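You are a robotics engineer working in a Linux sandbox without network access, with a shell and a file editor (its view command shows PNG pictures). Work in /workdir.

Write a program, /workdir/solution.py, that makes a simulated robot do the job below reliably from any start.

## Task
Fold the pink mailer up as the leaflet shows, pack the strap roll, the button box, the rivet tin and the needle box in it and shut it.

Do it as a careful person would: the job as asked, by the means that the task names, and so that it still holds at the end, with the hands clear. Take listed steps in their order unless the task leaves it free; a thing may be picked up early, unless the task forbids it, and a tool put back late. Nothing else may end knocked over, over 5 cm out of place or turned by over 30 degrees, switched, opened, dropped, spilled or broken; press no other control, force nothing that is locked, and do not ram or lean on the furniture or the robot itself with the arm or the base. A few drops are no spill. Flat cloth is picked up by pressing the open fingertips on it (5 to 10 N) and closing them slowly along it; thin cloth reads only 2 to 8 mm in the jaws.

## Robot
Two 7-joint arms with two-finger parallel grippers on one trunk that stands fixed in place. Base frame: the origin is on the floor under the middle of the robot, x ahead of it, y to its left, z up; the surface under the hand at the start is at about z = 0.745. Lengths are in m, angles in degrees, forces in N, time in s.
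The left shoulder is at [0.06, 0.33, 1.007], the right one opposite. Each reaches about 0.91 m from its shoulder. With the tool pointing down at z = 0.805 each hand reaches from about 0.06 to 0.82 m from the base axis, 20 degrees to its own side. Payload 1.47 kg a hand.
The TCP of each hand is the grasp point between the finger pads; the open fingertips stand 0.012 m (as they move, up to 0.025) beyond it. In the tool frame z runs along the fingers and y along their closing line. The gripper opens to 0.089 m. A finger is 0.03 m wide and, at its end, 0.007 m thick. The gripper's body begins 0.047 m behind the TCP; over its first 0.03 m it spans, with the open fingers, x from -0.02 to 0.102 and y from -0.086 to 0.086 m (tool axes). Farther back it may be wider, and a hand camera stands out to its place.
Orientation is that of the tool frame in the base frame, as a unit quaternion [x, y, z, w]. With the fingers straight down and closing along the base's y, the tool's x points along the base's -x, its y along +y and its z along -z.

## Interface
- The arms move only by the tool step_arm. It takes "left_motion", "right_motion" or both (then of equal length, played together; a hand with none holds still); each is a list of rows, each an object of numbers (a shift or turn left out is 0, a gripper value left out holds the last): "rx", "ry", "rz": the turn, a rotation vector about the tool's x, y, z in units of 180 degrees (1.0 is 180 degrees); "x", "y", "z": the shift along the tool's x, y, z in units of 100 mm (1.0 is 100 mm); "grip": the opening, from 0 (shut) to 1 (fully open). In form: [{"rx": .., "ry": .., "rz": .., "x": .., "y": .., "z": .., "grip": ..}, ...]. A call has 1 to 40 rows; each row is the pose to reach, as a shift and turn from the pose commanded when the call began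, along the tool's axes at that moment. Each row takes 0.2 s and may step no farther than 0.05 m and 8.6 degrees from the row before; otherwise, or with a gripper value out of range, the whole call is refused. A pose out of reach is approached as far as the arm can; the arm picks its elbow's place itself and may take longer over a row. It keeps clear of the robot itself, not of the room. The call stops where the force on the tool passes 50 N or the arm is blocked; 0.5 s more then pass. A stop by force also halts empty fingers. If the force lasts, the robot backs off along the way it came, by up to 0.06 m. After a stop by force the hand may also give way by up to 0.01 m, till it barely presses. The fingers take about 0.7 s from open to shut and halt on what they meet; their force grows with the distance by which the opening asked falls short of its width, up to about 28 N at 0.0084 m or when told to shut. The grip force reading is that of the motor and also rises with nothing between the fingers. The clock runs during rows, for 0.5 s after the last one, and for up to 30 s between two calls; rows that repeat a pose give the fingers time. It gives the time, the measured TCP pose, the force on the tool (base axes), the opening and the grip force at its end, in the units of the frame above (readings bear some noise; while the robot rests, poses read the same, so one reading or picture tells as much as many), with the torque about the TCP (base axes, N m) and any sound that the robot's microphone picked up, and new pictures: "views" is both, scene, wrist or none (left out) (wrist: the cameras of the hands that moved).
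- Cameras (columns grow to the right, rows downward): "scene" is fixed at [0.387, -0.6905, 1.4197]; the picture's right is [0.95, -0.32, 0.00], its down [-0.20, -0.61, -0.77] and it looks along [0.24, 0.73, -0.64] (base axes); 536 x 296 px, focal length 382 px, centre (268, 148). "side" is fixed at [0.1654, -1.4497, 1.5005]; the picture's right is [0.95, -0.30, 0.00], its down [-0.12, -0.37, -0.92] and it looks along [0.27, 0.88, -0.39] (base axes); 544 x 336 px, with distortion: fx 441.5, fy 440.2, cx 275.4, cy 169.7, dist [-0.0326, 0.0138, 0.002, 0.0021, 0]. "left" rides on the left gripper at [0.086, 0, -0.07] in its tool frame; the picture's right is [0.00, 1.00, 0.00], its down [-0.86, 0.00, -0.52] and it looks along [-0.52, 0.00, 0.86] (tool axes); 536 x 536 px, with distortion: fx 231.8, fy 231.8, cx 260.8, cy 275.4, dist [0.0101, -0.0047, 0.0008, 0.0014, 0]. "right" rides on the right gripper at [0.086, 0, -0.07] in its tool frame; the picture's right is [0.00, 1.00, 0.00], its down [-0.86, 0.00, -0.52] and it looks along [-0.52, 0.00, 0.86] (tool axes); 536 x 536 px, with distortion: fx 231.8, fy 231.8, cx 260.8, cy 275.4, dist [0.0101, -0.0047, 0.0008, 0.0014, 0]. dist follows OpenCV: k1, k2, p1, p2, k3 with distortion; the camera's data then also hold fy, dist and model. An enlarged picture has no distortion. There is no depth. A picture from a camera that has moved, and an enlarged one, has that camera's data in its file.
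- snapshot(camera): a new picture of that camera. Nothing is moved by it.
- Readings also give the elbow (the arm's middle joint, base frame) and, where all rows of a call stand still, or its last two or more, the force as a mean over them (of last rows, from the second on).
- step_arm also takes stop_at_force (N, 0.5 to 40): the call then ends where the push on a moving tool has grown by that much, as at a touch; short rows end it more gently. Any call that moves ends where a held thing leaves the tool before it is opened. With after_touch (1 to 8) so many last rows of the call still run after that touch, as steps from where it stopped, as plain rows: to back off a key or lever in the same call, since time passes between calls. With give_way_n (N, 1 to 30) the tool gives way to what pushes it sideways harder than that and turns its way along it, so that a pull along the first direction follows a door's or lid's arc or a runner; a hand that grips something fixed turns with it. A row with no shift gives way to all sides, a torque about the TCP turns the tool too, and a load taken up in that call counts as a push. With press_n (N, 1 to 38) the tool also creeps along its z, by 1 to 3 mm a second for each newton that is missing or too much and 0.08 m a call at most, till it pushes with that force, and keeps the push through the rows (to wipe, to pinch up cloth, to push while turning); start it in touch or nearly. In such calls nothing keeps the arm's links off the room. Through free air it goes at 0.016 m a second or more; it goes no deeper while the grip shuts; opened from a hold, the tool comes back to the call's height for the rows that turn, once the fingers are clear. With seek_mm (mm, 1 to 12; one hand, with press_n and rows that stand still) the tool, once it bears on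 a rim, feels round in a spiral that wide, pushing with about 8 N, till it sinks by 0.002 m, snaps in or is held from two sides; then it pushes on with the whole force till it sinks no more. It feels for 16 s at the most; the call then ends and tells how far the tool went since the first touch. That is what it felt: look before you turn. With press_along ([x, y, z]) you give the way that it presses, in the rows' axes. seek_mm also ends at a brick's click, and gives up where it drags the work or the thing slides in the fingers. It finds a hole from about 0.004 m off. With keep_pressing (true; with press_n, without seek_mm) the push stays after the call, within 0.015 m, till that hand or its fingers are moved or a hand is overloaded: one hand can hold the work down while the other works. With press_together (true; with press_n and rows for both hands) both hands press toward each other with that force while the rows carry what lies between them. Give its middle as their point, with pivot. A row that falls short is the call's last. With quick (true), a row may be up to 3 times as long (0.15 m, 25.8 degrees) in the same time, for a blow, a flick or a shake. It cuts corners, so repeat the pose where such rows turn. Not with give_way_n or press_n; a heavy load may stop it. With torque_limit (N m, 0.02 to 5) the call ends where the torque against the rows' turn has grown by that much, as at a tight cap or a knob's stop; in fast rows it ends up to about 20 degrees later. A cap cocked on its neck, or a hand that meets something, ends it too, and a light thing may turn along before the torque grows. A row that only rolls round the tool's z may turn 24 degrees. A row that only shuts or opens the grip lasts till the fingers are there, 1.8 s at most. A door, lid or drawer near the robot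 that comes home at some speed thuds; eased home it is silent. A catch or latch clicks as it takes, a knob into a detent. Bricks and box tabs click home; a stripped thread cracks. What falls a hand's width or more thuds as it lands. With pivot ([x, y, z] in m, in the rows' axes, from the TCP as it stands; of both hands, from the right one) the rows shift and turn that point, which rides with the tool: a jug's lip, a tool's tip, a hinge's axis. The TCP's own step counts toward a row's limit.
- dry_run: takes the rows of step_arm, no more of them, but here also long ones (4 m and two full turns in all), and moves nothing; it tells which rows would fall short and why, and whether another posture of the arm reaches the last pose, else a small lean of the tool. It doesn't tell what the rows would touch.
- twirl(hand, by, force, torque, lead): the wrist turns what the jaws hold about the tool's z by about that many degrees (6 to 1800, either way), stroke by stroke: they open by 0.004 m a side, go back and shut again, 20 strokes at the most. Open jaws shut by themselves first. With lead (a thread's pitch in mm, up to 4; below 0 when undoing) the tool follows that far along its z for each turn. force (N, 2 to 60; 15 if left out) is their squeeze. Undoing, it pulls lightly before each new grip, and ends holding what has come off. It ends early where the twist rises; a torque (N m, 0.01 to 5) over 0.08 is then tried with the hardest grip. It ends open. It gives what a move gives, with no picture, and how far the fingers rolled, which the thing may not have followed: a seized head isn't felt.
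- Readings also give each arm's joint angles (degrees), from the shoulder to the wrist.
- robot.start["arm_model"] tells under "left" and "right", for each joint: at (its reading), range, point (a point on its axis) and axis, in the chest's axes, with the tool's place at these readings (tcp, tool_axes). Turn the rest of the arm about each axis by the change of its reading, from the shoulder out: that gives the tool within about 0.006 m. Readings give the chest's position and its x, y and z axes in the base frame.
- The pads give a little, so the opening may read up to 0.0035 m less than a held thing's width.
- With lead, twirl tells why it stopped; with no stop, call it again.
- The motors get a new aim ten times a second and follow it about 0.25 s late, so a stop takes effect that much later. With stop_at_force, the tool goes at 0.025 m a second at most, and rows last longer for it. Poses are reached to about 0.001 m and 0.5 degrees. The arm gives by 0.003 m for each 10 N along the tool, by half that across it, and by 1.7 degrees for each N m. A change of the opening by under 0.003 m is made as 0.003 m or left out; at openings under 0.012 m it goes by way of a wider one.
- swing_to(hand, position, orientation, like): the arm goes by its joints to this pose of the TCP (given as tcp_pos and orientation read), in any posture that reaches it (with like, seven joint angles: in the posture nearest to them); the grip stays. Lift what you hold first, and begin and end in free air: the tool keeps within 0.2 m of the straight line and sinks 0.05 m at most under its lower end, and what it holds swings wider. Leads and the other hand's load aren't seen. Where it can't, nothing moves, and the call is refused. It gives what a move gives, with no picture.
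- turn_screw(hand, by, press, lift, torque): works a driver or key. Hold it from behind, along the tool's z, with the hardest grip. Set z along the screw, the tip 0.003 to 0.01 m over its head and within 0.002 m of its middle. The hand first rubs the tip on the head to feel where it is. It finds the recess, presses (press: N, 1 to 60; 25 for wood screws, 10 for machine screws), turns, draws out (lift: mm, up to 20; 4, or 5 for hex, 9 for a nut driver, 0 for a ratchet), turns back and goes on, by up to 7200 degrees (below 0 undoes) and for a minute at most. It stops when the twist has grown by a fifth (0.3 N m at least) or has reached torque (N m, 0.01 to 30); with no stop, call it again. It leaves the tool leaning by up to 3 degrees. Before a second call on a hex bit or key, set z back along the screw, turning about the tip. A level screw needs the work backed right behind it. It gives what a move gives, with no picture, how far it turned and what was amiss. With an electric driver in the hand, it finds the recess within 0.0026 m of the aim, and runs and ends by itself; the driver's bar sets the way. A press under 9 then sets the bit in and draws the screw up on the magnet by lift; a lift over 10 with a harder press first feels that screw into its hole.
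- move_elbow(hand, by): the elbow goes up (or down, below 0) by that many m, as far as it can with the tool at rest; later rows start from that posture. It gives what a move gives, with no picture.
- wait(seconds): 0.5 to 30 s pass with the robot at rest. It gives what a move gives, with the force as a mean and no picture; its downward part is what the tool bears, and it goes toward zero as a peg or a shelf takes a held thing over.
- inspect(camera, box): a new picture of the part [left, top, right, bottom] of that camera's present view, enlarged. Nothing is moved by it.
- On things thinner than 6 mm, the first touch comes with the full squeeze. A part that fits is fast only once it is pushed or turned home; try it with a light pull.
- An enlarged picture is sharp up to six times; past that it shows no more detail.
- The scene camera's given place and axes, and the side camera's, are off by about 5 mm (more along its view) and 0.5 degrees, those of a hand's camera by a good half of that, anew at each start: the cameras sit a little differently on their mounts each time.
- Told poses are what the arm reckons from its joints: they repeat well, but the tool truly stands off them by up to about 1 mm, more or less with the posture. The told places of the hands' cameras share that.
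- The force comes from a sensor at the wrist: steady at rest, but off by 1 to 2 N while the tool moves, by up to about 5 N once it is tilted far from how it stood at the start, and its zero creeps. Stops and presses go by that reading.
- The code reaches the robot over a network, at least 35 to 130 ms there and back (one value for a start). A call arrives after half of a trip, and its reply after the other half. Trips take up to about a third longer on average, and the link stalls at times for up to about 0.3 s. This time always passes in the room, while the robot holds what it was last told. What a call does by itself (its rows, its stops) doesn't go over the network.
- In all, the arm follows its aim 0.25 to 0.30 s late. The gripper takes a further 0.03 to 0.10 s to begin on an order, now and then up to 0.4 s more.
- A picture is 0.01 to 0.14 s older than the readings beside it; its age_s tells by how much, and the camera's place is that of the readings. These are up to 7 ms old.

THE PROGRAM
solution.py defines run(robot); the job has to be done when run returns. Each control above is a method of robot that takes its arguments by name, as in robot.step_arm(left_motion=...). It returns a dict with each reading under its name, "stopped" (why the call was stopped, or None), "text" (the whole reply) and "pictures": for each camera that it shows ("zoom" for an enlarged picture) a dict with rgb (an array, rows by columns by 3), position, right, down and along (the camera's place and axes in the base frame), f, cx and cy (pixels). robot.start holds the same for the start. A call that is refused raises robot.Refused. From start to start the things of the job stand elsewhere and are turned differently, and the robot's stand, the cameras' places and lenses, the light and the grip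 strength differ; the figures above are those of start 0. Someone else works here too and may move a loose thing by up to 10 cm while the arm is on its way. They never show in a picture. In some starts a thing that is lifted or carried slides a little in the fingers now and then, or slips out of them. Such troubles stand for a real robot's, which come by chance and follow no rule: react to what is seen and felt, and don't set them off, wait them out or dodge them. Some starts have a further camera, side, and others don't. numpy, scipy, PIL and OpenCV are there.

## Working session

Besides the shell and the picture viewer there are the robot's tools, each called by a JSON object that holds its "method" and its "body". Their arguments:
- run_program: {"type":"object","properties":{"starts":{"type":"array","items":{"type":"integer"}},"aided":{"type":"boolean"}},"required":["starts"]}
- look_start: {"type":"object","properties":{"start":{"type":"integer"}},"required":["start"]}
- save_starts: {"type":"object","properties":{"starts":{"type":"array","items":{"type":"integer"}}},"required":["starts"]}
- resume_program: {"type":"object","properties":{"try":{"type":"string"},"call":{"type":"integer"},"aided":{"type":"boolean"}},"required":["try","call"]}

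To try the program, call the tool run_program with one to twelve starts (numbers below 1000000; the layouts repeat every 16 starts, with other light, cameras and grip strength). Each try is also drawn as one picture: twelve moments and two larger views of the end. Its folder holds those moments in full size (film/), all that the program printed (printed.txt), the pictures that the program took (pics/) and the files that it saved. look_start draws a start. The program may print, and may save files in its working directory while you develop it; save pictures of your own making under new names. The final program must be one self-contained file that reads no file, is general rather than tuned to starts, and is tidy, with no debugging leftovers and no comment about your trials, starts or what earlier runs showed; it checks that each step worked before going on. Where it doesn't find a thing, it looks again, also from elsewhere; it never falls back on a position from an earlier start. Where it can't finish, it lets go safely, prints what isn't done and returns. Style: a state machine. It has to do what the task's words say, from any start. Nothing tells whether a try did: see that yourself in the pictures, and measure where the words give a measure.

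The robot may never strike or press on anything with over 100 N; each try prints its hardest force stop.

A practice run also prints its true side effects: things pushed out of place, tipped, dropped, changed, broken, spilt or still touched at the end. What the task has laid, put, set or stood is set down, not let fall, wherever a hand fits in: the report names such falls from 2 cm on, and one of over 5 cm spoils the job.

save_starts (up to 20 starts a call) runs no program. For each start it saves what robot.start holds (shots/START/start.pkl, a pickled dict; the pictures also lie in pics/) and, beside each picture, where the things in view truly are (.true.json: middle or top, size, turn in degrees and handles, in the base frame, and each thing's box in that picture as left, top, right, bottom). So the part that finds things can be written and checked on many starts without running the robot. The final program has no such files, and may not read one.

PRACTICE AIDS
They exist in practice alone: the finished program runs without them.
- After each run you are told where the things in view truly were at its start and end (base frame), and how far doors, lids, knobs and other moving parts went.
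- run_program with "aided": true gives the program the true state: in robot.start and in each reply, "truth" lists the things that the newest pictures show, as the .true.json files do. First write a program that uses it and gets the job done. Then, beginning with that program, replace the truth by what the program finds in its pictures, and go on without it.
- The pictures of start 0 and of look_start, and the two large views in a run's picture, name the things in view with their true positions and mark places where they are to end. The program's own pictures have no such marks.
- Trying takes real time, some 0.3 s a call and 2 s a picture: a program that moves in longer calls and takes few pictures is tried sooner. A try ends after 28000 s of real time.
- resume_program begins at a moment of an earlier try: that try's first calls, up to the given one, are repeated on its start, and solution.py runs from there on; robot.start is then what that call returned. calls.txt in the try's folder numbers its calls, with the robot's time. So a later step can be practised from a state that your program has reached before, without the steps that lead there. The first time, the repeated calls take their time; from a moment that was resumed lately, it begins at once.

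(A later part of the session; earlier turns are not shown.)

{"method": "run_program", "body": {"starts": [21,25,16,31,153,127,117,154,145,103,124,110], "aided": true}}

```text
start 21: the program ran to its end; ended at 575 s after 306 calls; force stops 0; side effects: none; picture: runs/071_start21/film.png
truly, at the start (base frame, m): pink mailer middle [0.588, 0.014, 0.746], turned -92.0 degrees; strap roll middle [0.653, 0.358, 0.76], turned -108.0 degrees; pink mailer inside top [0.592, 0.014, 0.748], turned -92.0 degrees; button box middle [0.569, 0.39, 0.759], turned -113.0 degrees; rivet tin middle [0.634, -0.345, 0.759], turned -98.0 degrees; needle box middle [0.546, -0.328, 0.758], turned -104.0 degrees; pink mailer left front ear middle [0.501, 0.139, 0.746], turned to -0.0 degrees (shut 90.0, open 0.0); pink mailer left inner wall middle [0.595, 0.213, 0.746], turned to 0.0 degrees (shut 90.0, open 0.0); pink mailer left wall top middle [0.594, 0.178, 0.746], turned to 0.0 degrees (shut 90.0, open 0.0); pink mailer left outer wall middle [0.592, 0.144, 0.746], turned to 0.0 degrees (shut 90.0, open 0.0); pink mailer right front ear middle [0.492, -0.105, 0.746], turned to -0.0 degrees (shut 90.0, open 0.0); pink mailer front wall middle [0.495, 0.017, 0.746], turned to 0.0 degrees (shut 90.0, open 0.0); trim tray middle [0.611, 0.374, 0.75], turned -110.0 degrees; pink mailer right wall top middle [0.582, -0.151, 0.746], turned to 0.0 degrees (shut 90.0, open 0.0); pink mailer right outer wall middle [0.583, -0.116, 0.746], turned to 0.0 degrees (shut 90.0, open 0.0); pink mailer right inner wall middle [0.581, -0.185, 0.746], turned to 0.0 degrees (shut 90.0, open 0.0)
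truly, at the end (base frame, m): pink mailer middle [0.468, 0.01, 0.746], turned -85.0 degrees; strap roll middle [0.494, 0.051, 0.758], turned -144.0 degrees; pink mailer inside top [0.472, 0.011, 0.748], turned -85.0 degrees; button box middle [0.44, 0.049, 0.757], turned 93.0 degrees; rivet tin middle [0.503, -0.019, 0.757], turned -53.0 degrees; needle box middle [0.456, -0.027, 0.756], turned -85.0 degrees; pink mailer right wall top middle [0.475, -0.084, 0.809], turned to 90.9 degrees (shut 90.0, open 0.0); pink mailer left wall top middle [0.46, 0.105, 0.809], turned to 93.0 degrees (shut 90.0, open 0.0); pink mailer right front ear middle [0.441, -0.087, 0.777], turned to 89.5 degrees (shut 90.0, open 0.0); pink mailer left front ear middle [0.426, 0.103, 0.777], turned to 89.5 degrees (shut 90.0, open 0.0); pink mailer right outer wall middle [0.476, -0.088, 0.778], turned to 89.6 degrees (shut 90.0, open 0.0); pink mailer left outer wall middle [0.46, 0.109, 0.778], turned to 89.6 degrees (shut 90.0, open 0.0); pink mailer right inner wall middle [0.475, -0.081, 0.778], turned to 88.4 degrees (shut 90.0, open 0.0); pink mailer right lid wing middle [0.475, -0.073, 0.784], turned to 97.8 degrees (shut 90.0, open 0.0); pink mailer left inner wall middle [0.46, 0.102, 0.778], turned to 86.3 degrees (shut 90.0, open 0.0); pink mailer left lid wing middle [0.461, 0.094, 0.784], turned to 98.1 degrees (shut 90.0, open 0.0)
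truly, parts that move: pink mailer left front ear turns from 90 (shut) to 0 (open) degrees: -0 at the start, -0 to 167.1 on the way, 89.5 at the end; pink mailer left inner wall turns from 90 (shut) to 0 (open) degrees: 0 at the start, 0 to 108.7 on the way, 86.3 at the end; pink mailer left wall top turns from 90 (shut) to 0 (open) degrees: 0 at the start, 0 to 99.6 on the way, 93 at the end; pink mailer left outer wall turns from 90 (shut) to 0 (open) degrees: 0 at the start, 0 to 90.4 on the way, 89.6 at the end; pink mailer right front ear turns from 90 (shut) to 0 (open) degrees: -0 at the start, -0 to 171.2 on the way, 89.5 at the end; pink mailer front wall turns from 90 (shut) to 0 (open) degrees: 0 at the start, 0 to 133.8 on the way, 89.3 at the end; pink mailer right wall top turns from 90 (shut) to 0 (open) degrees: 0 at the start, 0 to 98.8 on the way, 90.9 at the end; pink mailer right outer wall turns from 90 (shut) to 0 (open) degrees: 0 at the start, 0 to 90.4 on the way, 89.6 at the end
The mailer is folded, packed and shut.

start 25: the program ran to its end; ended at 601 s after 298 calls; force stops 0; side effects: none; picture: runs/071_start25/film.png
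truly, at the start (base frame, m): pink mailer middle [0.522, 0.032, 0.746], turned -119.0 degrees; strap roll middle [0.614, 0.369, 0.76], turned -83.0 degrees; pink mailer inside top [0.526, 0.03, 0.748], turned -119.0 degrees; button box middle [0.525, 0.363, 0.759], turned -88.0 degrees; rivet tin middle [0.596, -0.335, 0.759], turned -94.0 degrees; needle box middle [0.507, -0.325, 0.758], turned -99.0 degrees; notions tray middle [0.551, -0.33, 0.75], turned -96.0 degrees; pink mailer right lid wing middle [0.631, -0.155, 0.746], turned to 0.0 degrees (shut 90.0, open 0.0); pink mailer right back ear middle [0.543, -0.119, 0.746], turned to 0.0 degrees (shut 90.0, open 0.0); pink mailer right inner wall middle [0.425, -0.142, 0.746], turned to 0.0 degrees (shut 90.0, open 0.0); pink mailer right wall top middle [0.442, -0.112, 0.746], turned to 0.0 degrees (shut 90.0, open 0.0); pink mailer right outer wall middle [0.459, -0.081, 0.746], turned to 0.0 degrees (shut 90.0, open 0.0); pink mailer left front ear middle [0.502, 0.184, 0.746], turned to -0.0 degrees (shut 90.0, open 0.0); pink mailer front wall middle [0.442, 0.078, 0.746], turned to 0.0 degrees (shut 90.0, open 0.0); pink mailer lid middle [0.684, -0.058, 0.746], turned to -0.0 degrees (shut 90.0, open 0.0); pink mailer back wall middle [0.604, -0.013, 0.746], turned to -0.0 degrees (shut 90.0, open 0.0)
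truly, at the end (base frame, m): pink mailer middle [0.485, 0.008, 0.746], turned -82.0 degrees; strap roll middle [0.512, 0.049, 0.758], turned -115.0 degrees; pink mailer inside top [0.489, 0.009, 0.748], turned -82.0 degrees; button box middle [0.462, 0.043, 0.757], turned 97.0 degrees; rivet tin middle [0.522, -0.022, 0.757], turned -44.0 degrees; needle box middle [0.476, -0.029, 0.756], turned -82.0 degrees; pink mailer left wall top middle [0.473, 0.103, 0.809], turned to 93.1 degrees (shut 90.0, open 0.0); pink mailer right wall top middle [0.498, -0.086, 0.809], turned to 93.0 degrees (shut 90.0, open 0.0); pink mailer left front ear middle [0.438, 0.098, 0.777], turned to 89.5 degrees (shut 90.0, open 0.0); pink mailer right front ear middle [0.464, -0.091, 0.777], turned to 89.5 degrees (shut 90.0, open 0.0); pink mailer left outer wall middle [0.472, 0.106, 0.778], turned to 89.6 degrees (shut 90.0, open 0.0); pink mailer right outer wall middle [0.498, -0.089, 0.778], turned to 89.6 degrees (shut 90.0, open 0.0); pink mailer left lid wing middle [0.474, 0.092, 0.784], turned to 97.0 degrees (shut 90.0, open 0.0); pink mailer left inner wall middle [0.473, 0.099, 0.778], turned to 86.3 degrees (shut 90.0, open 0.0); pink mailer right lid wing middle [0.497, -0.076, 0.784], turned to 95.7 degrees (shut 90.0, open 0.0); pink mailer right inner wall middle [0.497, -0.082, 0.778], turned to 86.4 degrees (shut 90.0, open 0.0)
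truly, parts that move: pink mailer right lid wing turns from 90 (shut) to 0 (open) degrees: 0 at the start, 0 to 170 on the way, 95.7 at the end; pink mailer right back ear turns from 90 (shut) to 0 (open) degrees: 0 at the start, -23.7 to 150.4 on the way, 89.6 at the end; pink mailer right inner wall turns from 90 (shut) to 0 (open) degrees: 0 at the start, 0 to 108.9 on the way, 86.4 at the end; pink mailer right wall top turns from 90 (shut) to 0 (open) degrees: 0 at the start, 0 to 98.4 on the way, 93 at the end; pink mailer right outer wall turns from 90 (shut) to 0 (open) degrees: 0 at the start, 0 to 90.4 on the way, 89.6 at the end; pink mailer left front ear turns from 90 (shut) to 0 (open) degrees: -0 at the start, -0 to 167.1 on the way, 89.5 at the end; pink mailer front wall turns from 90 (shut) to 0 (open) degrees: 0 at the start, 0 to 133.9 on the way, 89.2 at the end; pink mailer lid turns from 90 (shut) to 0 (open) degrees: -0 at the start, -0.9 to 91 on the way, 91 at the end
The mailer is folded, packed and shut.

start 16: the program ran to its end; ended at 585 s after 302 calls; force stops 0; side effects: none; picture: runs/071_start16/film.png
truly, at the start (base frame, m): pink mailer middle [0.556, 0.065, 0.746], turned -90.0 degrees; strap roll middle [0.654, 0.399, 0.76], turned -93.0 degrees; pink mailer inside top [0.56, 0.065, 0.748], turned -90.0 degrees; button box middle [0.565, 0.408, 0.759], turned -99.0 degrees; rivet tin middle [0.653, -0.275, 0.759], turned -88.0 degrees; needle box middle [0.563, -0.274, 0.758], turned -93.0 degrees; pink mailer right wall top middle [0.556, -0.1, 0.746], turned to 0.0 degrees (shut 90.0, open 0.0); pink mailer right inner wall middle [0.555, -0.134, 0.746], turned to 0.0 degrees (shut 90.0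, open 0.0); pink mailer right front ear middle [0.464, -0.057, 0.746], turned to -0.0 degrees (shut 90.0, open 0.0); pink mailer right outer wall middle [0.556, -0.065, 0.746], turned to 0.0 degrees (shut 90.0, open 0.0); pink mailer left front ear middle [0.464, 0.188, 0.746], turned to -0.0 degrees (shut 90.0, open 0.0); pink mailer right back ear middle [0.647, -0.057, 0.746], turned to 0.0 degrees (shut 90.0, open 0.0); pink mailer front wall middle [0.463, 0.065, 0.746], turned to 0.0 degrees (shut 90.0, open 0.0); pink mailer left outer wall middle [0.556, 0.195, 0.746], turned to 0.0 degrees (shut 90.0, open 0.0); notions tray middle [0.608, -0.274, 0.75], turned -90.0 degrees; pink mailer left wall top middle [0.556, 0.23, 0.746], turned to 0.0 degrees (shut 90.0, open 0.0)
truly, at the end (base frame, m): pink mailer middle [0.476, 0.069, 0.746], turned -95.0 degrees; strap roll middle [0.509, 0.098, 0.758], turned -139.0 degrees; pink mailer inside top [0.48, 0.069, 0.748], turned -95.0 degrees; button box middle [0.456, 0.107, 0.757], turned 85.0 degrees; rivet tin middle [0.508, 0.032, 0.757], turned -49.0 degrees; needle box middle [0.461, 0.035, 0.756], turned -93.0 degrees; pink mailer left wall top middle [0.484, 0.164, 0.809], turned to 92.8 degrees (shut 90.0, open 0.0); pink mailer right wall top middle [0.468, -0.025, 0.809], turned to 90.7 degrees (shut 90.0, open 0.0); pink mailer left front ear middle [0.45, 0.167, 0.777], turned to 89.5 degrees (shut 90.0, open 0.0); pink mailer right front ear middle [0.434, -0.022, 0.777], turned to 89.5 degrees (shut 90.0, open 0.0); pink mailer left outer wall middle [0.484, 0.168, 0.778], turned to 89.6 degrees (shut 90.0, open 0.0); pink mailer right outer wall middle [0.468, -0.029, 0.778], turned to 89.6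 degrees (shut 90.0, open 0.0); pink mailer left lid wing middle [0.483, 0.153, 0.784], turned to 96.6 degrees (shut 90.0, open 0.0); pink mailer left inner wall middle [0.484, 0.16, 0.778], turned to 86.5 degrees (shut 90.0, open 0.0); pink mailer right lid wing middle [0.469, -0.015, 0.784], turned to 96.3 degrees (shut 90.0, open 0.0); pink mailer right inner wall middle [0.469, -0.022, 0.778], turned to 88.7 degrees (shut 90.0, open 0.0)
truly, parts that move: pink mailer right wall top turns from 90 (shut) to 0 (open) degrees: 0 at the start, 0 to 99.1 on the way, 90.7 at the end; pink mailer right inner wall turns from 90 (shut) to 0 (open) degrees: 0 at the start, 0 to 108.8 on the way, 88.7 at the end; pink mailer right front ear turns from 90 (shut) to 0 (open) degrees: -0 at the start, -0 to 169.1 on the way, 89.5 at the end; pink mailer right outer wall turns from 90 (shut) to 0 (open) degrees: 0 at the start, 0 to 90.5 on the way, 89.6 at the end; pink mailer left front ear turns from 90 (shut) to 0 (open) degrees: -0 at the start, -0 to 166.2 on the way, 89.5 at the end; pink mailer right back ear turns from 90 (shut) to 0 (open) degrees: 0 at the start, -10.9 to 151.8 on the way, 89.6 at the end; pink mailer front wall turns from 90 (shut) to 0 (open) degrees: 0 at the start, 0 to 134 on the way, 89.2 at the end; pink mailer left outer wall turns from 90 (shut) to 0 (open) degrees: 0 at the start, 0 to 90.4 on the way, 89.6 at the end
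The mailer is folded, packed and shut.

start 31: the program ran to its end; ended at 570 s after 301 calls; force stops 0; side effects: none; picture: runs/071_start31/film.png
truly, at the start (base frame, m): pink mailer middle [0.553, 0.03, 0.746], turned -82.0 degrees; strap roll middle [0.673, 0.367, 0.76], turned -111.0 degrees; pink mailer inside top [0.557, 0.031, 0.748], turned -82.0 degrees; button box middle [0.591, 0.404, 0.759], turned -116.0 degrees; rivet tin middle [0.658, -0.337, 0.759], turned -89.0 degrees; needle box middle [0.568, -0.335, 0.758], turned -94.0 degrees; pink mailer left inner wall middle [0.524, 0.227, 0.746], turned to 0.0 degrees (shut 90.0, open 0.0); pink mailer left wall top middle [0.529, 0.193, 0.746], turned to 0.0 degrees (shut 90.0, open 0.0); pink mailer left outer wall middle [0.534, 0.159, 0.746], turned to 0.0 degrees (shut 90.0, open 0.0); pink mailer left front ear middle [0.444, 0.138, 0.746], turned to -0.0 degrees (shut 90.0, open 0.0); pink mailer left back ear middle [0.626, 0.164, 0.746], turned to 0.0 degrees (shut 90.0, open 0.0); trim tray middle [0.632, 0.385, 0.75], turned -114.0 degrees; pink mailer front wall middle [0.461, 0.016, 0.746], turned to 0.0 degrees (shut 90.0, open 0.0); pink mailer left lid wing middle [0.72, 0.166, 0.746], turned to 0.0 degrees (shut 90.0, open 0.0); pink mailer back wall middle [0.645, 0.043, 0.746], turned to -0.0 degrees (shut 90.0, open 0.0); pink mailer lid middle [0.735, 0.057, 0.746], turned to -0.0 degrees (shut 90.0, open 0.0)
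truly, at the end (base frame, m): pink mailer middle [0.48, 0.0, 0.746], turned -84.0 degrees; strap roll middle [0.505, 0.042, 0.758], turned -147.0 degrees; pink mailer inside top [0.484, 0.001, 0.748], turned -84.0 degrees; button box middle [0.453, 0.037, 0.757], turned 94.0 degrees; rivet tin middle [0.515, -0.032, 0.757], turned -43.0 degrees; needle box middle [0.47, -0.037, 0.756], turned -83.0 degrees; pink mailer right wall top middle [0.49, -0.094, 0.81], turned to 90.1 degrees (shut 90.0, open 0.0); pink mailer left wall top middle [0.47, 0.095, 0.809], turned to 92.9 degrees (shut 90.0, open 0.0); pink mailer right front ear middle [0.456, -0.098, 0.777], turned to 89.5 degrees (shut 90.0, open 0.0); pink mailer left front ear middle [0.435, 0.091, 0.777], turned to 89.5 degrees (shut 90.0, open 0.0); pink mailer right outer wall middle [0.49, -0.098, 0.778], turned to 89.6 degrees (shut 90.0, open 0.0); pink mailer left outer wall middle [0.469, 0.098, 0.778], turned to 89.6 degrees (shut 90.0, open 0.0); pink mailer right lid wing middle [0.489, -0.083, 0.784], turned to 96.7 degrees (shut 90.0, open 0.0); pink mailer right inner wall middle [0.489, -0.09, 0.778], turned to 89.2 degrees (shut 90.0, open 0.0); pink mailer left lid wing middle [0.471, 0.085, 0.784], turned to 95.6 degrees (shut 90.0, open 0.0); pink mailer left inner wall middle [0.47, 0.091, 0.778], turned to 86.4 degrees (shut 90.0, open 0.0)
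truly, parts that move: pink mailer left inner wall turns from 90 (shut) to 0 (open) degrees: 0 at the start, 0 to 108.5 on the way, 86.4 at the end; pink mailer left wall top turns from 90 (shut) to 0 (open) degrees: 0 at the start, 0 to 99.5 on the way, 92.9 at the end; pink mailer left outer wall turns from 90 (shut) to 0 (open) degrees: 0 at the start, 0 to 90.4 on the way, 89.6 at the end; pink mailer left front ear turns from 90 (shut) to 0 (open) degrees: -0 at the start, -0.1 to 164.4 on the way, 89.5 at the end; pink mailer left back ear turns from 90 (shut) to 0 (open) degrees: 0 at the start, -10.4 to 157.9 on the way, 89.6 at the end; pink mailer front wall turns from 90 (shut) to 0 (open) degrees: 0 at the start, 0 to 133.9 on the way, 89.2 at the end; pink mailer left lid wing turns from 90 (shut) to 0 (open) degrees: 0 at the start, 0 to 167.3 on the way, 95.6 at the end; pink mailer back wall turns from 90 (shut) to 0 (open) degrees: -0 at the start, -0 to 145.9 on the way, 91.2 at the end
The mailer is folded, packed and shut.

start 153: the program ran to its end; ended at 563 s after 295 calls; force stops 0; side effects: none; picture: runs/071_start153/film.png
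truly, at the start (base frame, m): pink mailer middle [0.522, 0.032, 0.746], turned -119.0 degrees; strap roll middle [0.614, 0.369, 0.76], turned -83.0 degrees; pink mailer inside top [0.526, 0.03, 0.748], turned -119.0 degrees; button box middle [0.525, 0.363, 0.759], turned -88.0 degrees; rivet tin middle [0.596, -0.335, 0.759], turned -94.0 degrees; needle box middle [0.507, -0.325, 0.758], turned -99.0 degrees; pink mailer right inner wall middle [0.425, -0.142, 0.746], turned to 0.0 degrees (shut 90.0, open 0.0); pink mailer right wall top middle [0.442, -0.112, 0.746], turned to 0.0 degrees (shut 90.0, open 0.0); pink mailer right outer wall middle [0.459, -0.081, 0.746], turned to 0.0 degrees (shut 90.0, open 0.0); pink mailer left front ear middle [0.502, 0.184, 0.746], turned to -0.0 degrees (shut 90.0, open 0.0); pink mailer front wall middle [0.442, 0.078, 0.746], turned to 0.0 degrees (shut 90.0, open 0.0); pink mailer right back ear middle [0.543, -0.119, 0.746], turned to 0.0 degrees (shut 90.0, open 0.0); pink mailer right front ear middle [0.383, -0.03, 0.746], turned to -0.0 degrees (shut 90.0, open 0.0); pink mailer left outer wall middle [0.586, 0.146, 0.746], turned to 0.0 degrees (shut 90.0, open 0.0); pink mailer left wall top middle [0.603, 0.176, 0.746], turned to 0.0 degrees (shut 90.0, open 0.0); pink mailer right lid wing middle [0.631, -0.155, 0.746], turned to 0.0 degrees (shut 90.0, open 0.0)
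truly, at the end (base frame, m): pink mailer middle [0.483, 0.012, 0.746], turned -82.0 degrees; strap roll middle [0.506, 0.056, 0.758], turned -116.0 degrees; pink mailer inside top [0.487, 0.012, 0.748], turned -82.0 degrees; button box middle [0.453, 0.049, 0.757], turned 96.0 degrees; rivet tin middle [0.522, -0.015, 0.757], turned -45.0 degrees; needle box middle [0.476, -0.028, 0.756], turned -82.0 degrees; pink mailer right wall top middle [0.496, -0.083, 0.809], turned to 92.6 degrees (shut 90.0, open 0.0); pink mailer left wall top middle [0.47, 0.106, 0.809], turned to 92.7 degrees (shut 90.0, open 0.0); pink mailer right front ear middle [0.462, -0.087, 0.777], turned to 89.5 degrees (shut 90.0, open 0.0); pink mailer left front ear middle [0.436, 0.101, 0.777], turned to 89.5 degrees (shut 90.0, open 0.0); pink mailer right outer wall middle [0.496, -0.086, 0.778], turned to 89.6 degrees (shut 90.0, open 0.0); pink mailer left outer wall middle [0.47, 0.109, 0.778], turned to 89.6 degrees (shut 90.0, open 0.0); pink mailer right lid wing middle [0.495, -0.072, 0.784], turned to 96.5 degrees (shut 90.0, open 0.0); pink mailer right inner wall middle [0.495, -0.079, 0.778], turned to 86.8 degrees (shut 90.0, open 0.0); pink mailer left lid wing middle [0.472, 0.096, 0.784], turned to 95.6 degrees (shut 90.0, open 0.0); pink mailer left inner wall middle [0.471, 0.102, 0.778], turned to 86.6 degrees (shut 90.0, open 0.0)
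truly, parts that move: pink mailer right inner wall turns from 90 (shut) to 0 (open) degrees: 0 at the start, 0 to 107.9 on the way, 86.8 at the end; pink mailer right wall top turns from 90 (shut) to 0 (open) degrees: 0 at the start, 0 to 99.1 on the way, 92.6 at the end; pink mailer right outer wall turns from 90 (shut) to 0 (open) degrees: 0 at the start, 0 to 90.4 on the way, 89.6 at the end; pink mailer left front ear turns from 90 (shut) to 0 (open) degrees: -0 at the start, -0 to 168.4 on the way, 89.5 at the end; pink mailer front wall turns from 90 (shut) to 0 (open) degrees: 0 at the start, 0 to 133.9 on the way, 89.2 at the end; pink mailer right back ear turns from 90 (shut) to 0 (open) degrees: 0 at the start, -23.8 to 155.2 on the way, 89.6 at the end; pink mailer right front ear turns from 90 (shut) to 0 (open) degrees: -0 at the start, -0 to 167.2 on the way, 89.5 at the end; pink mailer left outer wall turns from 90 (shut) to 0 (open) degrees: 0 at the start, 0 to 90.4 on the way, 89.6 at the end
The mailer is folded, packed and shut.

start 127: the program ran to its end; ended at 516 s after 309 calls; force stops 0; side effects: order needles was dropped, not set down; needle box was let fall 6 cm into its place; picture: runs/071_start127/film.png
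truly, at the start (base frame, m): pink mailer middle [0.553, 0.03, 0.746], turned -82.0 degrees; strap roll middle [0.673, 0.368, 0.76], turned -111.0 degrees; pink mailer inside top [0.557, 0.031, 0.748], turned -82.0 degrees; button box middle [0.591, 0.404, 0.759], turned -116.0 degrees; rivet tin middle [0.658, -0.337, 0.759], turned -89.0 degrees; needle box middle [0.568, -0.335, 0.758], turned -94.0 degrees; pink mailer left front ear middle [0.444, 0.138, 0.746], turned to -0.0 degrees (shut 90.0, open 0.0); pink mailer left wall top middle [0.529, 0.193, 0.746], turned to 0.0 degrees (shut 90.0, open 0.0); pink mailer left inner wall middle [0.524, 0.227, 0.746], turned to 0.0 degrees (shut 90.0, open 0.0); pink mailer left outer wall middle [0.534, 0.159, 0.746], turned to 0.0 degrees (shut 90.0, open 0.0); pink mailer front wall middle [0.461, 0.017, 0.746], turned to 0.0 degrees (shut 90.0, open 0.0); pink mailer left back ear middle [0.626, 0.165, 0.746], turned to 0.0 degrees (shut 90.0, open 0.0); pink mailer back wall middle [0.645, 0.044, 0.746], turned to -0.0 degrees (shut 90.0, open 0.0); trim tray middle [0.632, 0.386, 0.75], turned -114.0 degrees; pink mailer right front ear middle [0.48, -0.104, 0.746], turned to -0.0 degrees (shut 90.0, open 0.0); pink mailer left lid wing middle [0.72, 0.166, 0.746], turned to 0.0 degrees (shut 90.0, open 0.0)
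truly, at the end (base frame, m): pink mailer middle [0.502, 0.005, 0.746], turned -86.0 degrees; strap roll middle [0.673, 0.368, 0.76], turned -111.0 degrees; pink mailer inside top [0.506, 0.006, 0.748], turned -86.0 degrees; button box middle [0.479, 0.041, 0.757], turned 94.0 degrees; rivet tin middle [0.663, -0.337, 0.759], turned -90.0 degrees; needle box middle [0.613, -0.343, 0.758], turned -104.0 degrees; pink mailer right lid wing middle [0.572, -0.1, 0.87], turned to 1.3 degrees (shut 90.0, open 0.0); pink mailer left lid wing middle [0.557, 0.12, 0.87], turned to 0.1 degrees (shut 90.0, open 0.0); pink mailer right wall top middle [0.509, -0.09, 0.809], turned to 92.8 degrees (shut 90.0, open 0.0); pink mailer left wall top middle [0.495, 0.1, 0.809], turned to 92.8 degrees (shut 90.0, open 0.0); pink mailer right front ear middle [0.475, -0.092, 0.777], turned to 89.5 degrees (shut 90.0, open 0.0); pink mailer left front ear middle [0.461, 0.098, 0.777], turned to 89.5 degrees (shut 90.0, open 0.0); pink mailer right outer wall middle [0.509, -0.093, 0.778], turned to 89.6 degrees (shut 90.0, open 0.0); pink mailer left outer wall middle [0.495, 0.104, 0.778], turned to 89.6 degrees (shut 90.0, open 0.0); pink mailer right inner wall middle [0.509, -0.086, 0.778], turned to 86.6 degrees (shut 90.0, open 0.0); pink mailer left inner wall middle [0.495, 0.097, 0.778], turned to 86.5 degrees (shut 90.0, open 0.0)
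truly, parts that move: pink mailer left front ear turns from 90 (shut) to 0 (open) degrees: -0 at the start, -0.1 to 165.7 on the way, 89.5 at the end; pink mailer left wall top turns from 90 (shut) to 0 (open) degrees: 0 at the start, 0 to 99.5 on the way, 92.8 at the end; pink mailer left inner wall turns from 90 (shut) to 0 (open) degrees: 0 at the start, 0 to 109.1 on the way, 86.5 at the end; pink mailer left outer wall turns from 90 (shut) to 0 (open) degrees: 0 at the start, 0 to 90.4 on the way, 89.6 at the end; pink mailer front wall turns from 90 (shut) to 0 (open) degrees: 0 at the start, 0 to 134 on the way, 89.1 at the end; pink mailer left back ear turns from 90 (shut) to 0 (open) degrees: 0 at the start, -10.8 to 156.3 on the way, 89.5 at the end; pink mailer back wall turns from 90 (shut) to 0 (open) degrees: -0 at the start, -0 to 146.1 on the way, 89.2 at the end; pink mailer right front ear turns from 90 (shut) to 0 (open) degrees: -0 at the start, -0 to 163.2 on the way, 89.5 at the end
381 fetch TROUBLE a finger came down on something beside the needle box
416 fetch TROUBLE the item slipped out of the jaws
444 fetch TROUBLE a finger came down on something beside the needle box
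475 fetch TROUBLE a finger came down on something beside the needle box
506 fetch TROUBLE a finger came down on something beside the needle box
Not done: packing the needle box, strap roll, rivet tin; checking the contents; folding the lid's wings; folding the tuck flap; shutting the lid.

start 117: the program ran to its end; ended at 648 s after 361 calls; force stops 0; side effects: none; picture: runs/071_start117/film.png
truly, at the start (base frame, m): pink mailer middle [0.588, 0.014, 0.746], turned -92.0 degrees; strap roll middle [0.653, 0.358, 0.76], turned -108.0 degrees; pink mailer inside top [0.592, 0.014, 0.748], turned -92.0 degrees; button box middle [0.569, 0.39, 0.759], turned -113.0 degrees; rivet tin middle [0.634, -0.345, 0.759], turned -98.0 degrees; needle box middle [0.546, -0.328, 0.758], turned -104.0 degrees; pink mailer right front ear middle [0.492, -0.105, 0.746], turned to -0.0 degrees (shut 90.0, open 0.0); pink mailer right wall top middle [0.582, -0.151, 0.746], turned to 0.0 degrees (shut 90.0, open 0.0); pink mailer right inner wall middle [0.581, -0.185, 0.746], turned to 0.0 degrees (shut 90.0, open 0.0); pink mailer right outer wall middle [0.583, -0.116, 0.746], turned to 0.0 degrees (shut 90.0, open 0.0); pink mailer front wall middle [0.495, 0.017, 0.746], turned to 0.0 degrees (shut 90.0, open 0.0); pink mailer left front ear middle [0.501, 0.139, 0.746], turned to -0.0 degrees (shut 90.0, open 0.0); pink mailer right back ear middle [0.675, -0.112, 0.746], turned to 0.0 degrees (shut 90.0, open 0.0); notions tray middle [0.59, -0.337, 0.75], turned -101.0 degrees; pink mailer left wall top middle [0.594, 0.178, 0.746], turned to 0.0 degrees (shut 90.0, open 0.0); pink mailer left outer wall middle [0.592, 0.144, 0.746],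 turned to 0.0 degrees (shut 90.0, open 0.0)
truly, at the end (base frame, m): pink mailer middle [0.489, 0.011, 0.746], turned -86.0 degrees; strap roll middle [0.519, 0.053, 0.758], turned -147.0 degrees; pink mailer inside top [0.493, 0.011, 0.748], turned -86.0 degrees; button box middle [0.464, 0.05, 0.757], turned 93.0 degrees; rivet tin middle [0.525, -0.018, 0.757], turned -52.0 degrees; needle box middle [0.478, -0.027, 0.756], turned -85.0 degrees; pink mailer left wall top middle [0.481, 0.106, 0.809], turned to 91.7 degrees (shut 90.0, open 0.0); pink mailer right wall top middle [0.496, -0.084, 0.809], turned to 90.7 degrees (shut 90.0, open 0.0); pink mailer left front ear middle [0.447, 0.103, 0.777], turned to 89.5 degrees (shut 90.0, open 0.0); pink mailer right front ear middle [0.462, -0.086, 0.777], turned to 89.5 degrees (shut 90.0, open 0.0); pink mailer left outer wall middle [0.481, 0.109, 0.778], turned to 89.6 degrees (shut 90.0, open 0.0); pink mailer right outer wall middle [0.496, -0.087, 0.778], turned to 89.6 degrees (shut 90.0, open 0.0); pink mailer left lid wing middle [0.482, 0.095, 0.784], turned to 96.4 degrees (shut 90.0, open 0.0); pink mailer left inner wall middle [0.481, 0.102, 0.778], turned to 87.7 degrees (shut 90.0, open 0.0); pink mailer right lid wing middle [0.495, -0.073, 0.784], turned to 96.6 degrees (shut 90.0, open 0.0); pink mailer right inner wall middle [0.496, -0.08, 0.778], turned to 88.6 degrees (shut 90.0, open 0.0)
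truly, parts that move: pink mailer right front ear turns from 90 (shut) to 0 (open) degrees: -0 at the start, -0 to 164.8 on the way, 89.5 at the end; pink mailer right wall top turns from 90 (shut) to 0 (open) degrees: 0 at the start, 0 to 99.1 on the way, 90.7 at the end; pink mailer right inner wall turns from 90 (shut) to 0 (open) degrees: 0 at the start, 0 to 108.5 on the way, 88.6 at the end; pink mailer right outer wall turns from 90 (shut) to 0 (open) degrees: 0 at the start, 0 to 90.4 on the way, 89.6 at the end; pink mailer front wall turns from 90 (shut) to 0 (open) degrees: 0 at the start, 0 to 134 on the way, 89.2 at the end; pink mailer left front ear turns from 90 (shut) to 0 (open) degrees: -0 at the start, -0.1 to 167.1 on the way, 89.5 at the end; pink mailer right back ear turns from 90 (shut) to 0 (open) degrees: 0 at the start, -23.1 to 154.8 on the way, 89.6 at the end; pink mailer left wall top turns from 90 (shut) to 0 (open) degrees: 0 at the start, 0 to 99.5 on the way, 91.7 at the end
372 fetch TROUBLE a finger came down on something beside the needle box
404 fetch TROUBLE a finger came down on something beside the needle box
The mailer is folded, packed and shut.

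start 154: the program ran to its end; ended at 764 s after 403 calls; force stops 3, the hardest at 50 N; side effects: none; picture: runs/071_start154/film.png
truly, at the start (base frame, m): pink mailer middle [0.395, 0.012, 0.746], turned -97.0 degrees; strap roll middle [0.51, 0.338, 0.76], turned -92.0 degrees; pink mailer inside top [0.399, 0.011, 0.748], turned -97.0 degrees; button box middle [0.421, 0.345, 0.759], turned -97.0 degrees; rivet tin middle [0.495, -0.32, 0.759], turned -92.0 degrees; needle box middle [0.406, -0.312, 0.758], turned -97.0 degrees; pink mailer left wall top middle [0.416, 0.175, 0.746], turned to 0.0 degrees (shut 90.0, open 0.0); pink mailer left inner wall middle [0.42, 0.209, 0.746], turned to 0.0 degrees (shut 90.0, open 0.0); pink mailer left outer wall middle [0.412, 0.141, 0.746], turned to 0.0 degrees (shut 90.0, open 0.0); pink mailer left back ear middle [0.501, 0.122, 0.746], turned to 0.0 degrees (shut 90.0, open 0.0); pink mailer left front ear middle [0.32, 0.145, 0.746], turned to -0.0 degrees (shut 90.0, open 0.0); trim tray middle [0.465, 0.341, 0.75], turned -95.0 degrees; pink mailer right outer wall middle [0.378, -0.117, 0.746], turned to 0.0 degrees (shut 90.0, open 0.0); pink mailer right wall top middle [0.374, -0.152, 0.746], turned to 0.0 degrees (shut 90.0, open 0.0); pink mailer right inner wall middle [0.37, -0.186, 0.746], turned to 0.0 degrees (shut 90.0, open 0.0); pink mailer left lid wing middle [0.593, 0.098, 0.746], turned to 0.0 degrees (shut 90.0, open 0.0)
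truly, at the end (base frame, m): pink mailer middle [0.451, 0.01, 0.746], turned -88.0 degrees; strap roll middle [0.479, 0.043, 0.758], turned -131.0 degrees; pink mailer inside top [0.455, 0.01, 0.748], turned -88.0 degrees; button box middle [0.426, 0.045, 0.757], turned 93.0 degrees; rivet tin middle [0.486, -0.019, 0.757], turned -45.0 degrees; needle box middle [0.439, -0.025, 0.756], turned -87.0 degrees; pink mailer right wall top middle [0.455, -0.085, 0.809], turned to 92.5 degrees (shut 90.0, open 0.0); pink mailer left wall top middle [0.447, 0.105, 0.809], turned to 93.0 degrees (shut 90.0, open 0.0); pink mailer right front ear middle [0.42, -0.086, 0.777], turned to 89.5 degrees (shut 90.0, open 0.0); pink mailer left front ear middle [0.412, 0.104, 0.777], turned to 89.5 degrees (shut 90.0, open 0.0); pink mailer right outer wall middle [0.455, -0.088, 0.778], turned to 89.6 degrees (shut 90.0, open 0.0); pink mailer left outer wall middle [0.446, 0.109, 0.778], turned to 89.6 degrees (shut 90.0, open 0.0); pink mailer right lid wing middle [0.454, -0.074, 0.784], turned to 96.4 degrees (shut 90.0, open 0.0); pink mailer right inner wall middle [0.454, -0.081, 0.778], turned to 86.8 degrees (shut 90.0, open 0.0); pink mailer left lid wing middle [0.447, 0.094, 0.784], turned to 97.0 degrees (shut 90.0, open 0.0); pink mailer left inner wall middle [0.447, 0.102, 0.778], turned to 86.4 degrees (shut 90.0, open 0.0)
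truly, parts that move: pink mailer left wall top turns from 90 (shut) to 0 (open) degrees: 0 at the start, 0 to 99.5 on the way, 93 at the end; pink mailer left inner wall turns from 90 (shut) to 0 (open) degrees: 0 at the start, 0 to 108.3 on the way, 86.4 at the end; pink mailer left outer wall turns from 90 (shut) to 0 (open) degrees: 0 at the start, 0 to 90.4 on the way, 89.6 at the end; pink mailer left back ear turns from 90 (shut) to 0 (open) degrees: 0 at the start, -8.9 to 155.4 on the way, 89.6 at the end; pink mailer left front ear turns from 90 (shut) to 0 (open) degrees: -0 at the start, -0.1 to 163.5 on the way, 89.5 at the end; pink mailer right outer wall turns from 90 (shut) to 0 (open) degrees: 0 at the start, 0 to 90.6 on the way, 89.6 at the end; pink mailer right wall top turns from 90 (shut) to 0 (open) degrees: 0 at the start, 0 to 97.8 on the way, 92.5 at the end; pink mailer right inner wall turns from 90 (shut) to 0 (open) degrees: 0 at the start, 0 to 108.5 on the way, 86.8 at the end
279 sides TROUBLE a side wall can't be squeezed shut
   SHORT stopped in row 6 (right hand): the force on the tool passed its limit at 50 N (the readings are from after the stop); the commanded pose is now the measured one [array([  30.,    5.,    5.,  146.,   56.,   22., -106.]), array([ -6.,  58.,   2.,  74.,  58.,  71., -39.])] [array([ 0.2, -0.4,  0.2]), array([0.6, 0.3, 3.3])]
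322 sides TROUBLE a hand ran into something
   SHORT stopped in row 6 (right hand): the force on the tool passed its limit at 50 N (the readings are from after the stop); the commanded pose is now the measured one [array([  21.,    5.,   15.,  146.,   55.,   21., -105.]), array([ -7.,  59.,   3.,  74.,  58.,  71., -38.])] [array([ 0.3, -0.3,  0.5]), array([-1. , -0.1,  3.2])]
362 sides TROUBLE a hand ran into something
   SHORT stopped in row 3 (right hand): the force on the tool passed its limit at 50 N (the readings are from after the stop); the commanded pose is now the measured one [array([  24.,    5.,   12.,  146.,   56.,   21., -106.]), array([ -2.,  59.,   3.,  73.,  62.,  68., -37.])] [array([0.5, 0.5, 0.7]), array([0.7, 1.5, 0.8])]
399 sides TROUBLE a hand ran into something
The mailer is folded, packed and shut.

start 145: the program ran to its end; ended at 565 s after 305 calls; force stops 0; side effects: none; picture: runs/071_start145/film.png
truly, at the start (base frame, m): pink mailer middle [0.422, 0.03, 0.746], turned -85.0 degrees; strap roll middle [0.502, 0.355, 0.76], turned -93.0 degrees; pink mailer inside top [0.426, 0.03, 0.748], turned -85.0 degrees; button box middle [0.412, 0.365, 0.759], turned -99.0 degrees; rivet tin middle [0.503, -0.32, 0.759], turned -67.0 degrees; needle box middle [0.418, -0.35, 0.758], turned -73.0 degrees; pink mailer right wall top middle [0.435, -0.135, 0.746], turned to 0.0 degrees (shut 90.0, open 0.0); pink mailer right inner wall middle [0.437, -0.169, 0.746], turned to 0.0 degrees (shut 90.0, open 0.0); pink mailer right outer wall middle [0.432, -0.1, 0.746], turned to 0.0 degrees (shut 90.0, open 0.0); pink mailer right back ear middle [0.523, -0.085, 0.746], turned to 0.0 degrees (shut 90.0, open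 0.0); pink mailer right front ear middle [0.34, -0.1, 0.746], turned to -0.0 degrees (shut 90.0, open 0.0); pink mailer right lid wing middle [0.615, -0.066, 0.746], turned to 0.0 degrees (shut 90.0, open 0.0); pink mailer left wall top middle [0.409, 0.194, 0.746], turned to 0.0 degrees (shut 90.0, open 0.0); pink mailer back wall middle [0.515, 0.037, 0.746], turned to -0.0 degrees (shut 90.0, open 0.0); pink mailer left inner wall middle [0.406, 0.228, 0.746], turned to 0.0 degrees (shut 90.0, open 0.0); pink mailer left outer wall middle [0.411, 0.159, 0.746], turned to 0.0 degrees (shut 90.0, open 0.0)
truly, at the end (base frame, m): pink mailer middle [0.438, 0.013, 0.746], turned -87.0 degrees; strap roll middle [0.469, 0.048, 0.758], turned -131.0 degrees; pink mailer inside top [0.442, 0.014, 0.748], turned -87.0 degrees; button box middle [0.412, 0.05, 0.757], turned 92.0 degrees; rivet tin middle [0.474, -0.016, 0.757], turned -22.0 degrees; needle box middle [0.426, -0.023, 0.756], turned -86.0 degrees; pink mailer left wall top middle [0.432, 0.108, 0.809], turned to 92.7 degrees (shut 90.0, open 0.0); pink mailer right wall top middle [0.444, -0.082, 0.809], turned to 90.6 degrees (shut 90.0, open 0.0); pink mailer left front ear middle [0.398, 0.106, 0.777], turned to 89.5 degrees (shut 90.0, open 0.0); pink mailer right front ear middle [0.409, -0.084, 0.777], turned to 89.5 degrees (shut 90.0, open 0.0); pink mailer left outer wall middle [0.432, 0.112, 0.778], turned to 89.6 degrees (shut 90.0, open 0.0); pink mailer right outer wall middle [0.444, -0.085, 0.778], turned to 89.6 degrees (shut 90.0, open 0.0); pink mailer left lid wing middle [0.433, 0.097, 0.784], turned to 97.4 degrees (shut 90.0, open 0.0); pink mailer left inner wall middle [0.432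, 0.105, 0.778], turned to 86.6 degrees (shut 90.0, open 0.0); pink mailer right lid wing middle [0.443, -0.071, 0.784], turned to 95.5 degrees (shut 90.0, open 0.0); pink mailer right inner wall middle [0.443, -0.078, 0.778], turned to 88.8 degrees (shut 90.0, open 0.0)
truly, parts that move: pink mailer right wall top turns from 90 (shut) to 0 (open) degrees: 0 at the start, 0 to 98.5 on the way, 90.6 at the end; pink mailer right inner wall turns from 90 (shut) to 0 (open) degrees: 0 at the start, 0 to 108.7 on the way, 88.8 at the end; pink mailer right outer wall turns from 90 (shut) to 0 (open) degrees: 0 at the start, 0 to 90.4 on the way, 89.6 at the end; pink mailer right back ear turns from 90 (shut) to 0 (open) degrees: 0 at the start, -23.3 to 149 on the way, 89.6 at the end; pink mailer right front ear turns from 90 (shut) to 0 (open) degrees: -0 at the start, -0 to 167.8 on the way, 89.5 at the end; pink mailer right lid wing turns from 90 (shut) to 0 (open) degrees: 0 at the start, 0 to 167.3 on the way, 95.5 at the end; pink mailer left wall top turns from 90 (shut) to 0 (open) degrees: 0 at the start, 0 to 99.5 on the way, 92.7 at the end; pink mailer back wall turns from 90 (shut) to 0 (open) degrees: -0 at the start, -0 to 146.1 on the way, 91.2 at the end
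The mailer is folded, packed and shut.

start 103: the program ran to its end; ended at 574 s after 298 calls; force stops 0; side effects: none; picture: runs/071_start103/film.png
truly, at the start (base frame, m): pink mailer middle [0.524, -0.024, 0.746], turned -80.0 degrees; strap roll middle [0.604, 0.308, 0.76], turned -96.0 degrees; pink mailer inside top [0.528, -0.024, 0.748], turned -80.0 degrees; button box middle [0.515, 0.322, 0.759], turned -102.0 degrees; rivet tin middle [0.606, -0.345, 0.759], turned -84.0 degrees; needle box middle [0.516, -0.351, 0.758], turned -89.0 degrees; pink mailer left wall top middle [0.495, 0.138, 0.746], turned to 0.0 degrees (shut 90.0, open 0.0); pink mailer left front ear middle [0.412, 0.08, 0.746], turned to -0.0 degrees (shut 90.0, open 0.0); pink mailer left outer wall middle [0.501, 0.104, 0.746], turned to 0.0 degrees (shut 90.0, open 0.0); pink mailer left inner wall middle [0.489, 0.172, 0.746], turned to 0.0 degrees (shut 90.0, open 0.0); pink mailer right front ear middle [0.455, -0.161, 0.746], turned to -0.0 degrees (shut 90.0, open 0.0); pink mailer left back ear middle [0.592, 0.112, 0.746], turned to 0.0 degrees (shut 90.0, open 0.0); pink mailer front wall middle [0.432, -0.041, 0.746], turned to 0.0 degrees (shut 90.0, open 0.0); pink mailer right outer wall middle [0.547, -0.152, 0.746], turned to 0.0 degrees (shut 90.0, open 0.0); pink mailer right wall top middle [0.553, -0.187, 0.746], turned to 0.0 degrees (shut 90.0, open 0.0); pink mailer right inner wall middle [0.559, -0.22, 0.746], turned to 0.0 degrees (shut 90.0, open 0.0)
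truly, at the end (base frame, m): pink mailer middle [0.475, -0.021, 0.746], turned -86.0 degrees; strap roll middle [0.506, 0.02, 0.758], turned -134.0 degrees; pink mailer inside top [0.479, -0.021, 0.748], turned -86.0 degrees; button box middle [0.453, 0.018, 0.757], turned 93.0 degrees; rivet tin middle [0.512, -0.051, 0.757], turned -39.0 degrees; needle box middle [0.465, -0.059, 0.756], turned -85.0 degrees; pink mailer right wall top middle [0.481, -0.116, 0.809], turned to 92.5 degrees (shut 90.0, open 0.0); pink mailer left wall top middle [0.469, 0.074, 0.809], turned to 91.1 degrees (shut 90.0, open 0.0); pink mailer right front ear middle [0.447, -0.118, 0.777], turned to 89.5 degrees (shut 90.0, open 0.0); pink mailer left front ear middle [0.435, 0.072, 0.777], turned to 89.5 degrees (shut 90.0, open 0.0); pink mailer right outer wall middle [0.481, -0.119, 0.778], turned to 89.6 degrees (shut 90.0, open 0.0); pink mailer left outer wall middle [0.469, 0.078, 0.778], turned to 89.6 degrees (shut 90.0, open 0.0); pink mailer right lid wing middle [0.481, -0.105, 0.784], turned to 96.3 degrees (shut 90.0, open 0.0); pink mailer right inner wall middle [0.481, -0.112, 0.778], turned to 86.8 degrees (shut 90.0, open 0.0); pink mailer left inner wall middle [0.469, 0.07, 0.778], turned to 88.2 degrees (shut 90.0, open 0.0); pink mailer left lid wing middle [0.47, 0.063, 0.784], turned to 97.4 degrees (shut 90.0, open 0.0)
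truly, parts that move: pink mailer left wall top turns from 90 (shut) to 0 (open) degrees: 0 at the start, 0 to 99.5 on the way, 91.1 at the end; pink mailer left front ear turns from 90 (shut) to 0 (open) degrees: -0 at the start, -0 to 170.1 on the way, 89.5 at the end; pink mailer left outer wall turns from 90 (shut) to 0 (open) degrees: 0 at the start, -0.1 to 90.4 on the way, 89.6 at the end; pink mailer left inner wall turns from 90 (shut) to 0 (open) degrees: 0 at the start, 0 to 109.5 on the way, 88.2 at the end; pink mailer right front ear turns from 90 (shut) to 0 (open) degrees: -0 at the start, -0 to 167.9 on the way, 89.5 at the end; pink mailer left back ear turns from 90 (shut) to 0 (open) degrees: 0 at the start, -10.7 to 155.3 on the way, 89.6 at the end; pink mailer front wall turns from 90 (shut) to 0 (open) degrees: 0 at the start, 0 to 134 on the way, 89.2 at the end; pink mailer right outer wall turns from 90 (shut) to 0 (open) degrees: 0 at the start, 0 to 90.4 on the way, 89.6 at the end
The mailer is folded, packed and shut.

start 124: the program ran to its end; ended at 625 s after 333 calls; force stops 0; side effects: none; picture: runs/071_start124/film.png
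truly, at the start (base frame, m): pink mailer middle [0.487, 0.047, 0.746], turned -76.0 degrees; strap roll middle [0.541, 0.429, 0.76], turned -83.0 degrees; pink mailer inside top [0.491, 0.048, 0.748], turned -76.0 degrees; button box middle [0.451, 0.422, 0.759], turned -88.0 degrees; rivet tin middle [0.551, -0.266, 0.759], turned -74.0 degrees; needle box middle [0.463, -0.287, 0.758], turned -80.0 degrees; pink mailer right front ear middle [0.427, -0.094, 0.746], turned to -0.0 degrees (shut 90.0, open 0.0); pink mailer right inner wall middle [0.534, -0.147, 0.746], turned to 0.0 degrees (shut 90.0, open 0.0); pink mailer right wall top middle [0.526, -0.113, 0.746], turned to 0.0 degrees (shut 90.0, open 0.0); pink mailer right outer wall middle [0.518, -0.08, 0.746], turned to 0.0 degrees (shut 90.0, open 0.0); notions tray middle [0.507, -0.277, 0.75], turned -77.0 degrees; pink mailer front wall middle [0.397, 0.025, 0.746], turned to 0.0 degrees (shut 90.0, open 0.0); pink mailer right back ear middle [0.605, -0.05, 0.746], turned to 0.0 degrees (shut 90.0, open 0.0); pink mailer left inner wall middle [0.44, 0.24, 0.746], turned to 0.0 degrees (shut 90.0, open 0.0); pink mailer left wall top middle [0.448, 0.207, 0.746], turned to 0.0 degrees (shut 90.0, open 0.0); pink mailer left outer wall middle [0.456, 0.173, 0.746], turned to 0.0 degrees (shut 90.0, open 0.0)
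truly, at the end (base frame, m): pink mailer middle [0.487, 0.087, 0.746], turned -92.0 degrees; strap roll middle [0.518, 0.117, 0.758], turned -125.0 degrees; pink mailer inside top [0.491, 0.087, 0.748], turned -92.0 degrees; button box middle [0.465, 0.123, 0.757], turned 89.0 degrees; rivet tin middle [0.519, 0.053, 0.757], turned -31.0 degrees; needle box middle [0.474, 0.054, 0.756], turned -91.0 degrees; pink mailer right wall top middle [0.484, -0.008, 0.809], turned to 93.0 degrees (shut 90.0, open 0.0); pink mailer left wall top middle [0.49, 0.182, 0.809], turned to 93.1 degrees (shut 90.0, open 0.0); pink mailer right front ear middle [0.45, -0.007, 0.777], turned to 89.5 degrees (shut 90.0, open 0.0); pink mailer left front ear middle [0.455, 0.183, 0.777], turned to 89.5 degrees (shut 90.0, open 0.0); pink mailer right outer wall middle [0.484, -0.012, 0.778], turned to 89.6 degrees (shut 90.0, open 0.0); pink mailer left outer wall middle [0.49, 0.185, 0.778], turned to 89.6 degrees (shut 90.0, open 0.0); pink mailer right lid wing middle [0.485, 0.003, 0.784], turned to 97.1 degrees (shut 90.0, open 0.0); pink mailer right inner wall middle [0.484, -0.004, 0.778], turned to 86.4 degrees (shut 90.0, open 0.0); pink mailer left lid wing middle [0.49, 0.172, 0.784], turned to 95.5 degrees (shut 90.0, open 0.0); pink mailer left inner wall middle [0.489, 0.178, 0.778], turned to 86.2 degrees (shut 90.0, open 0.0)
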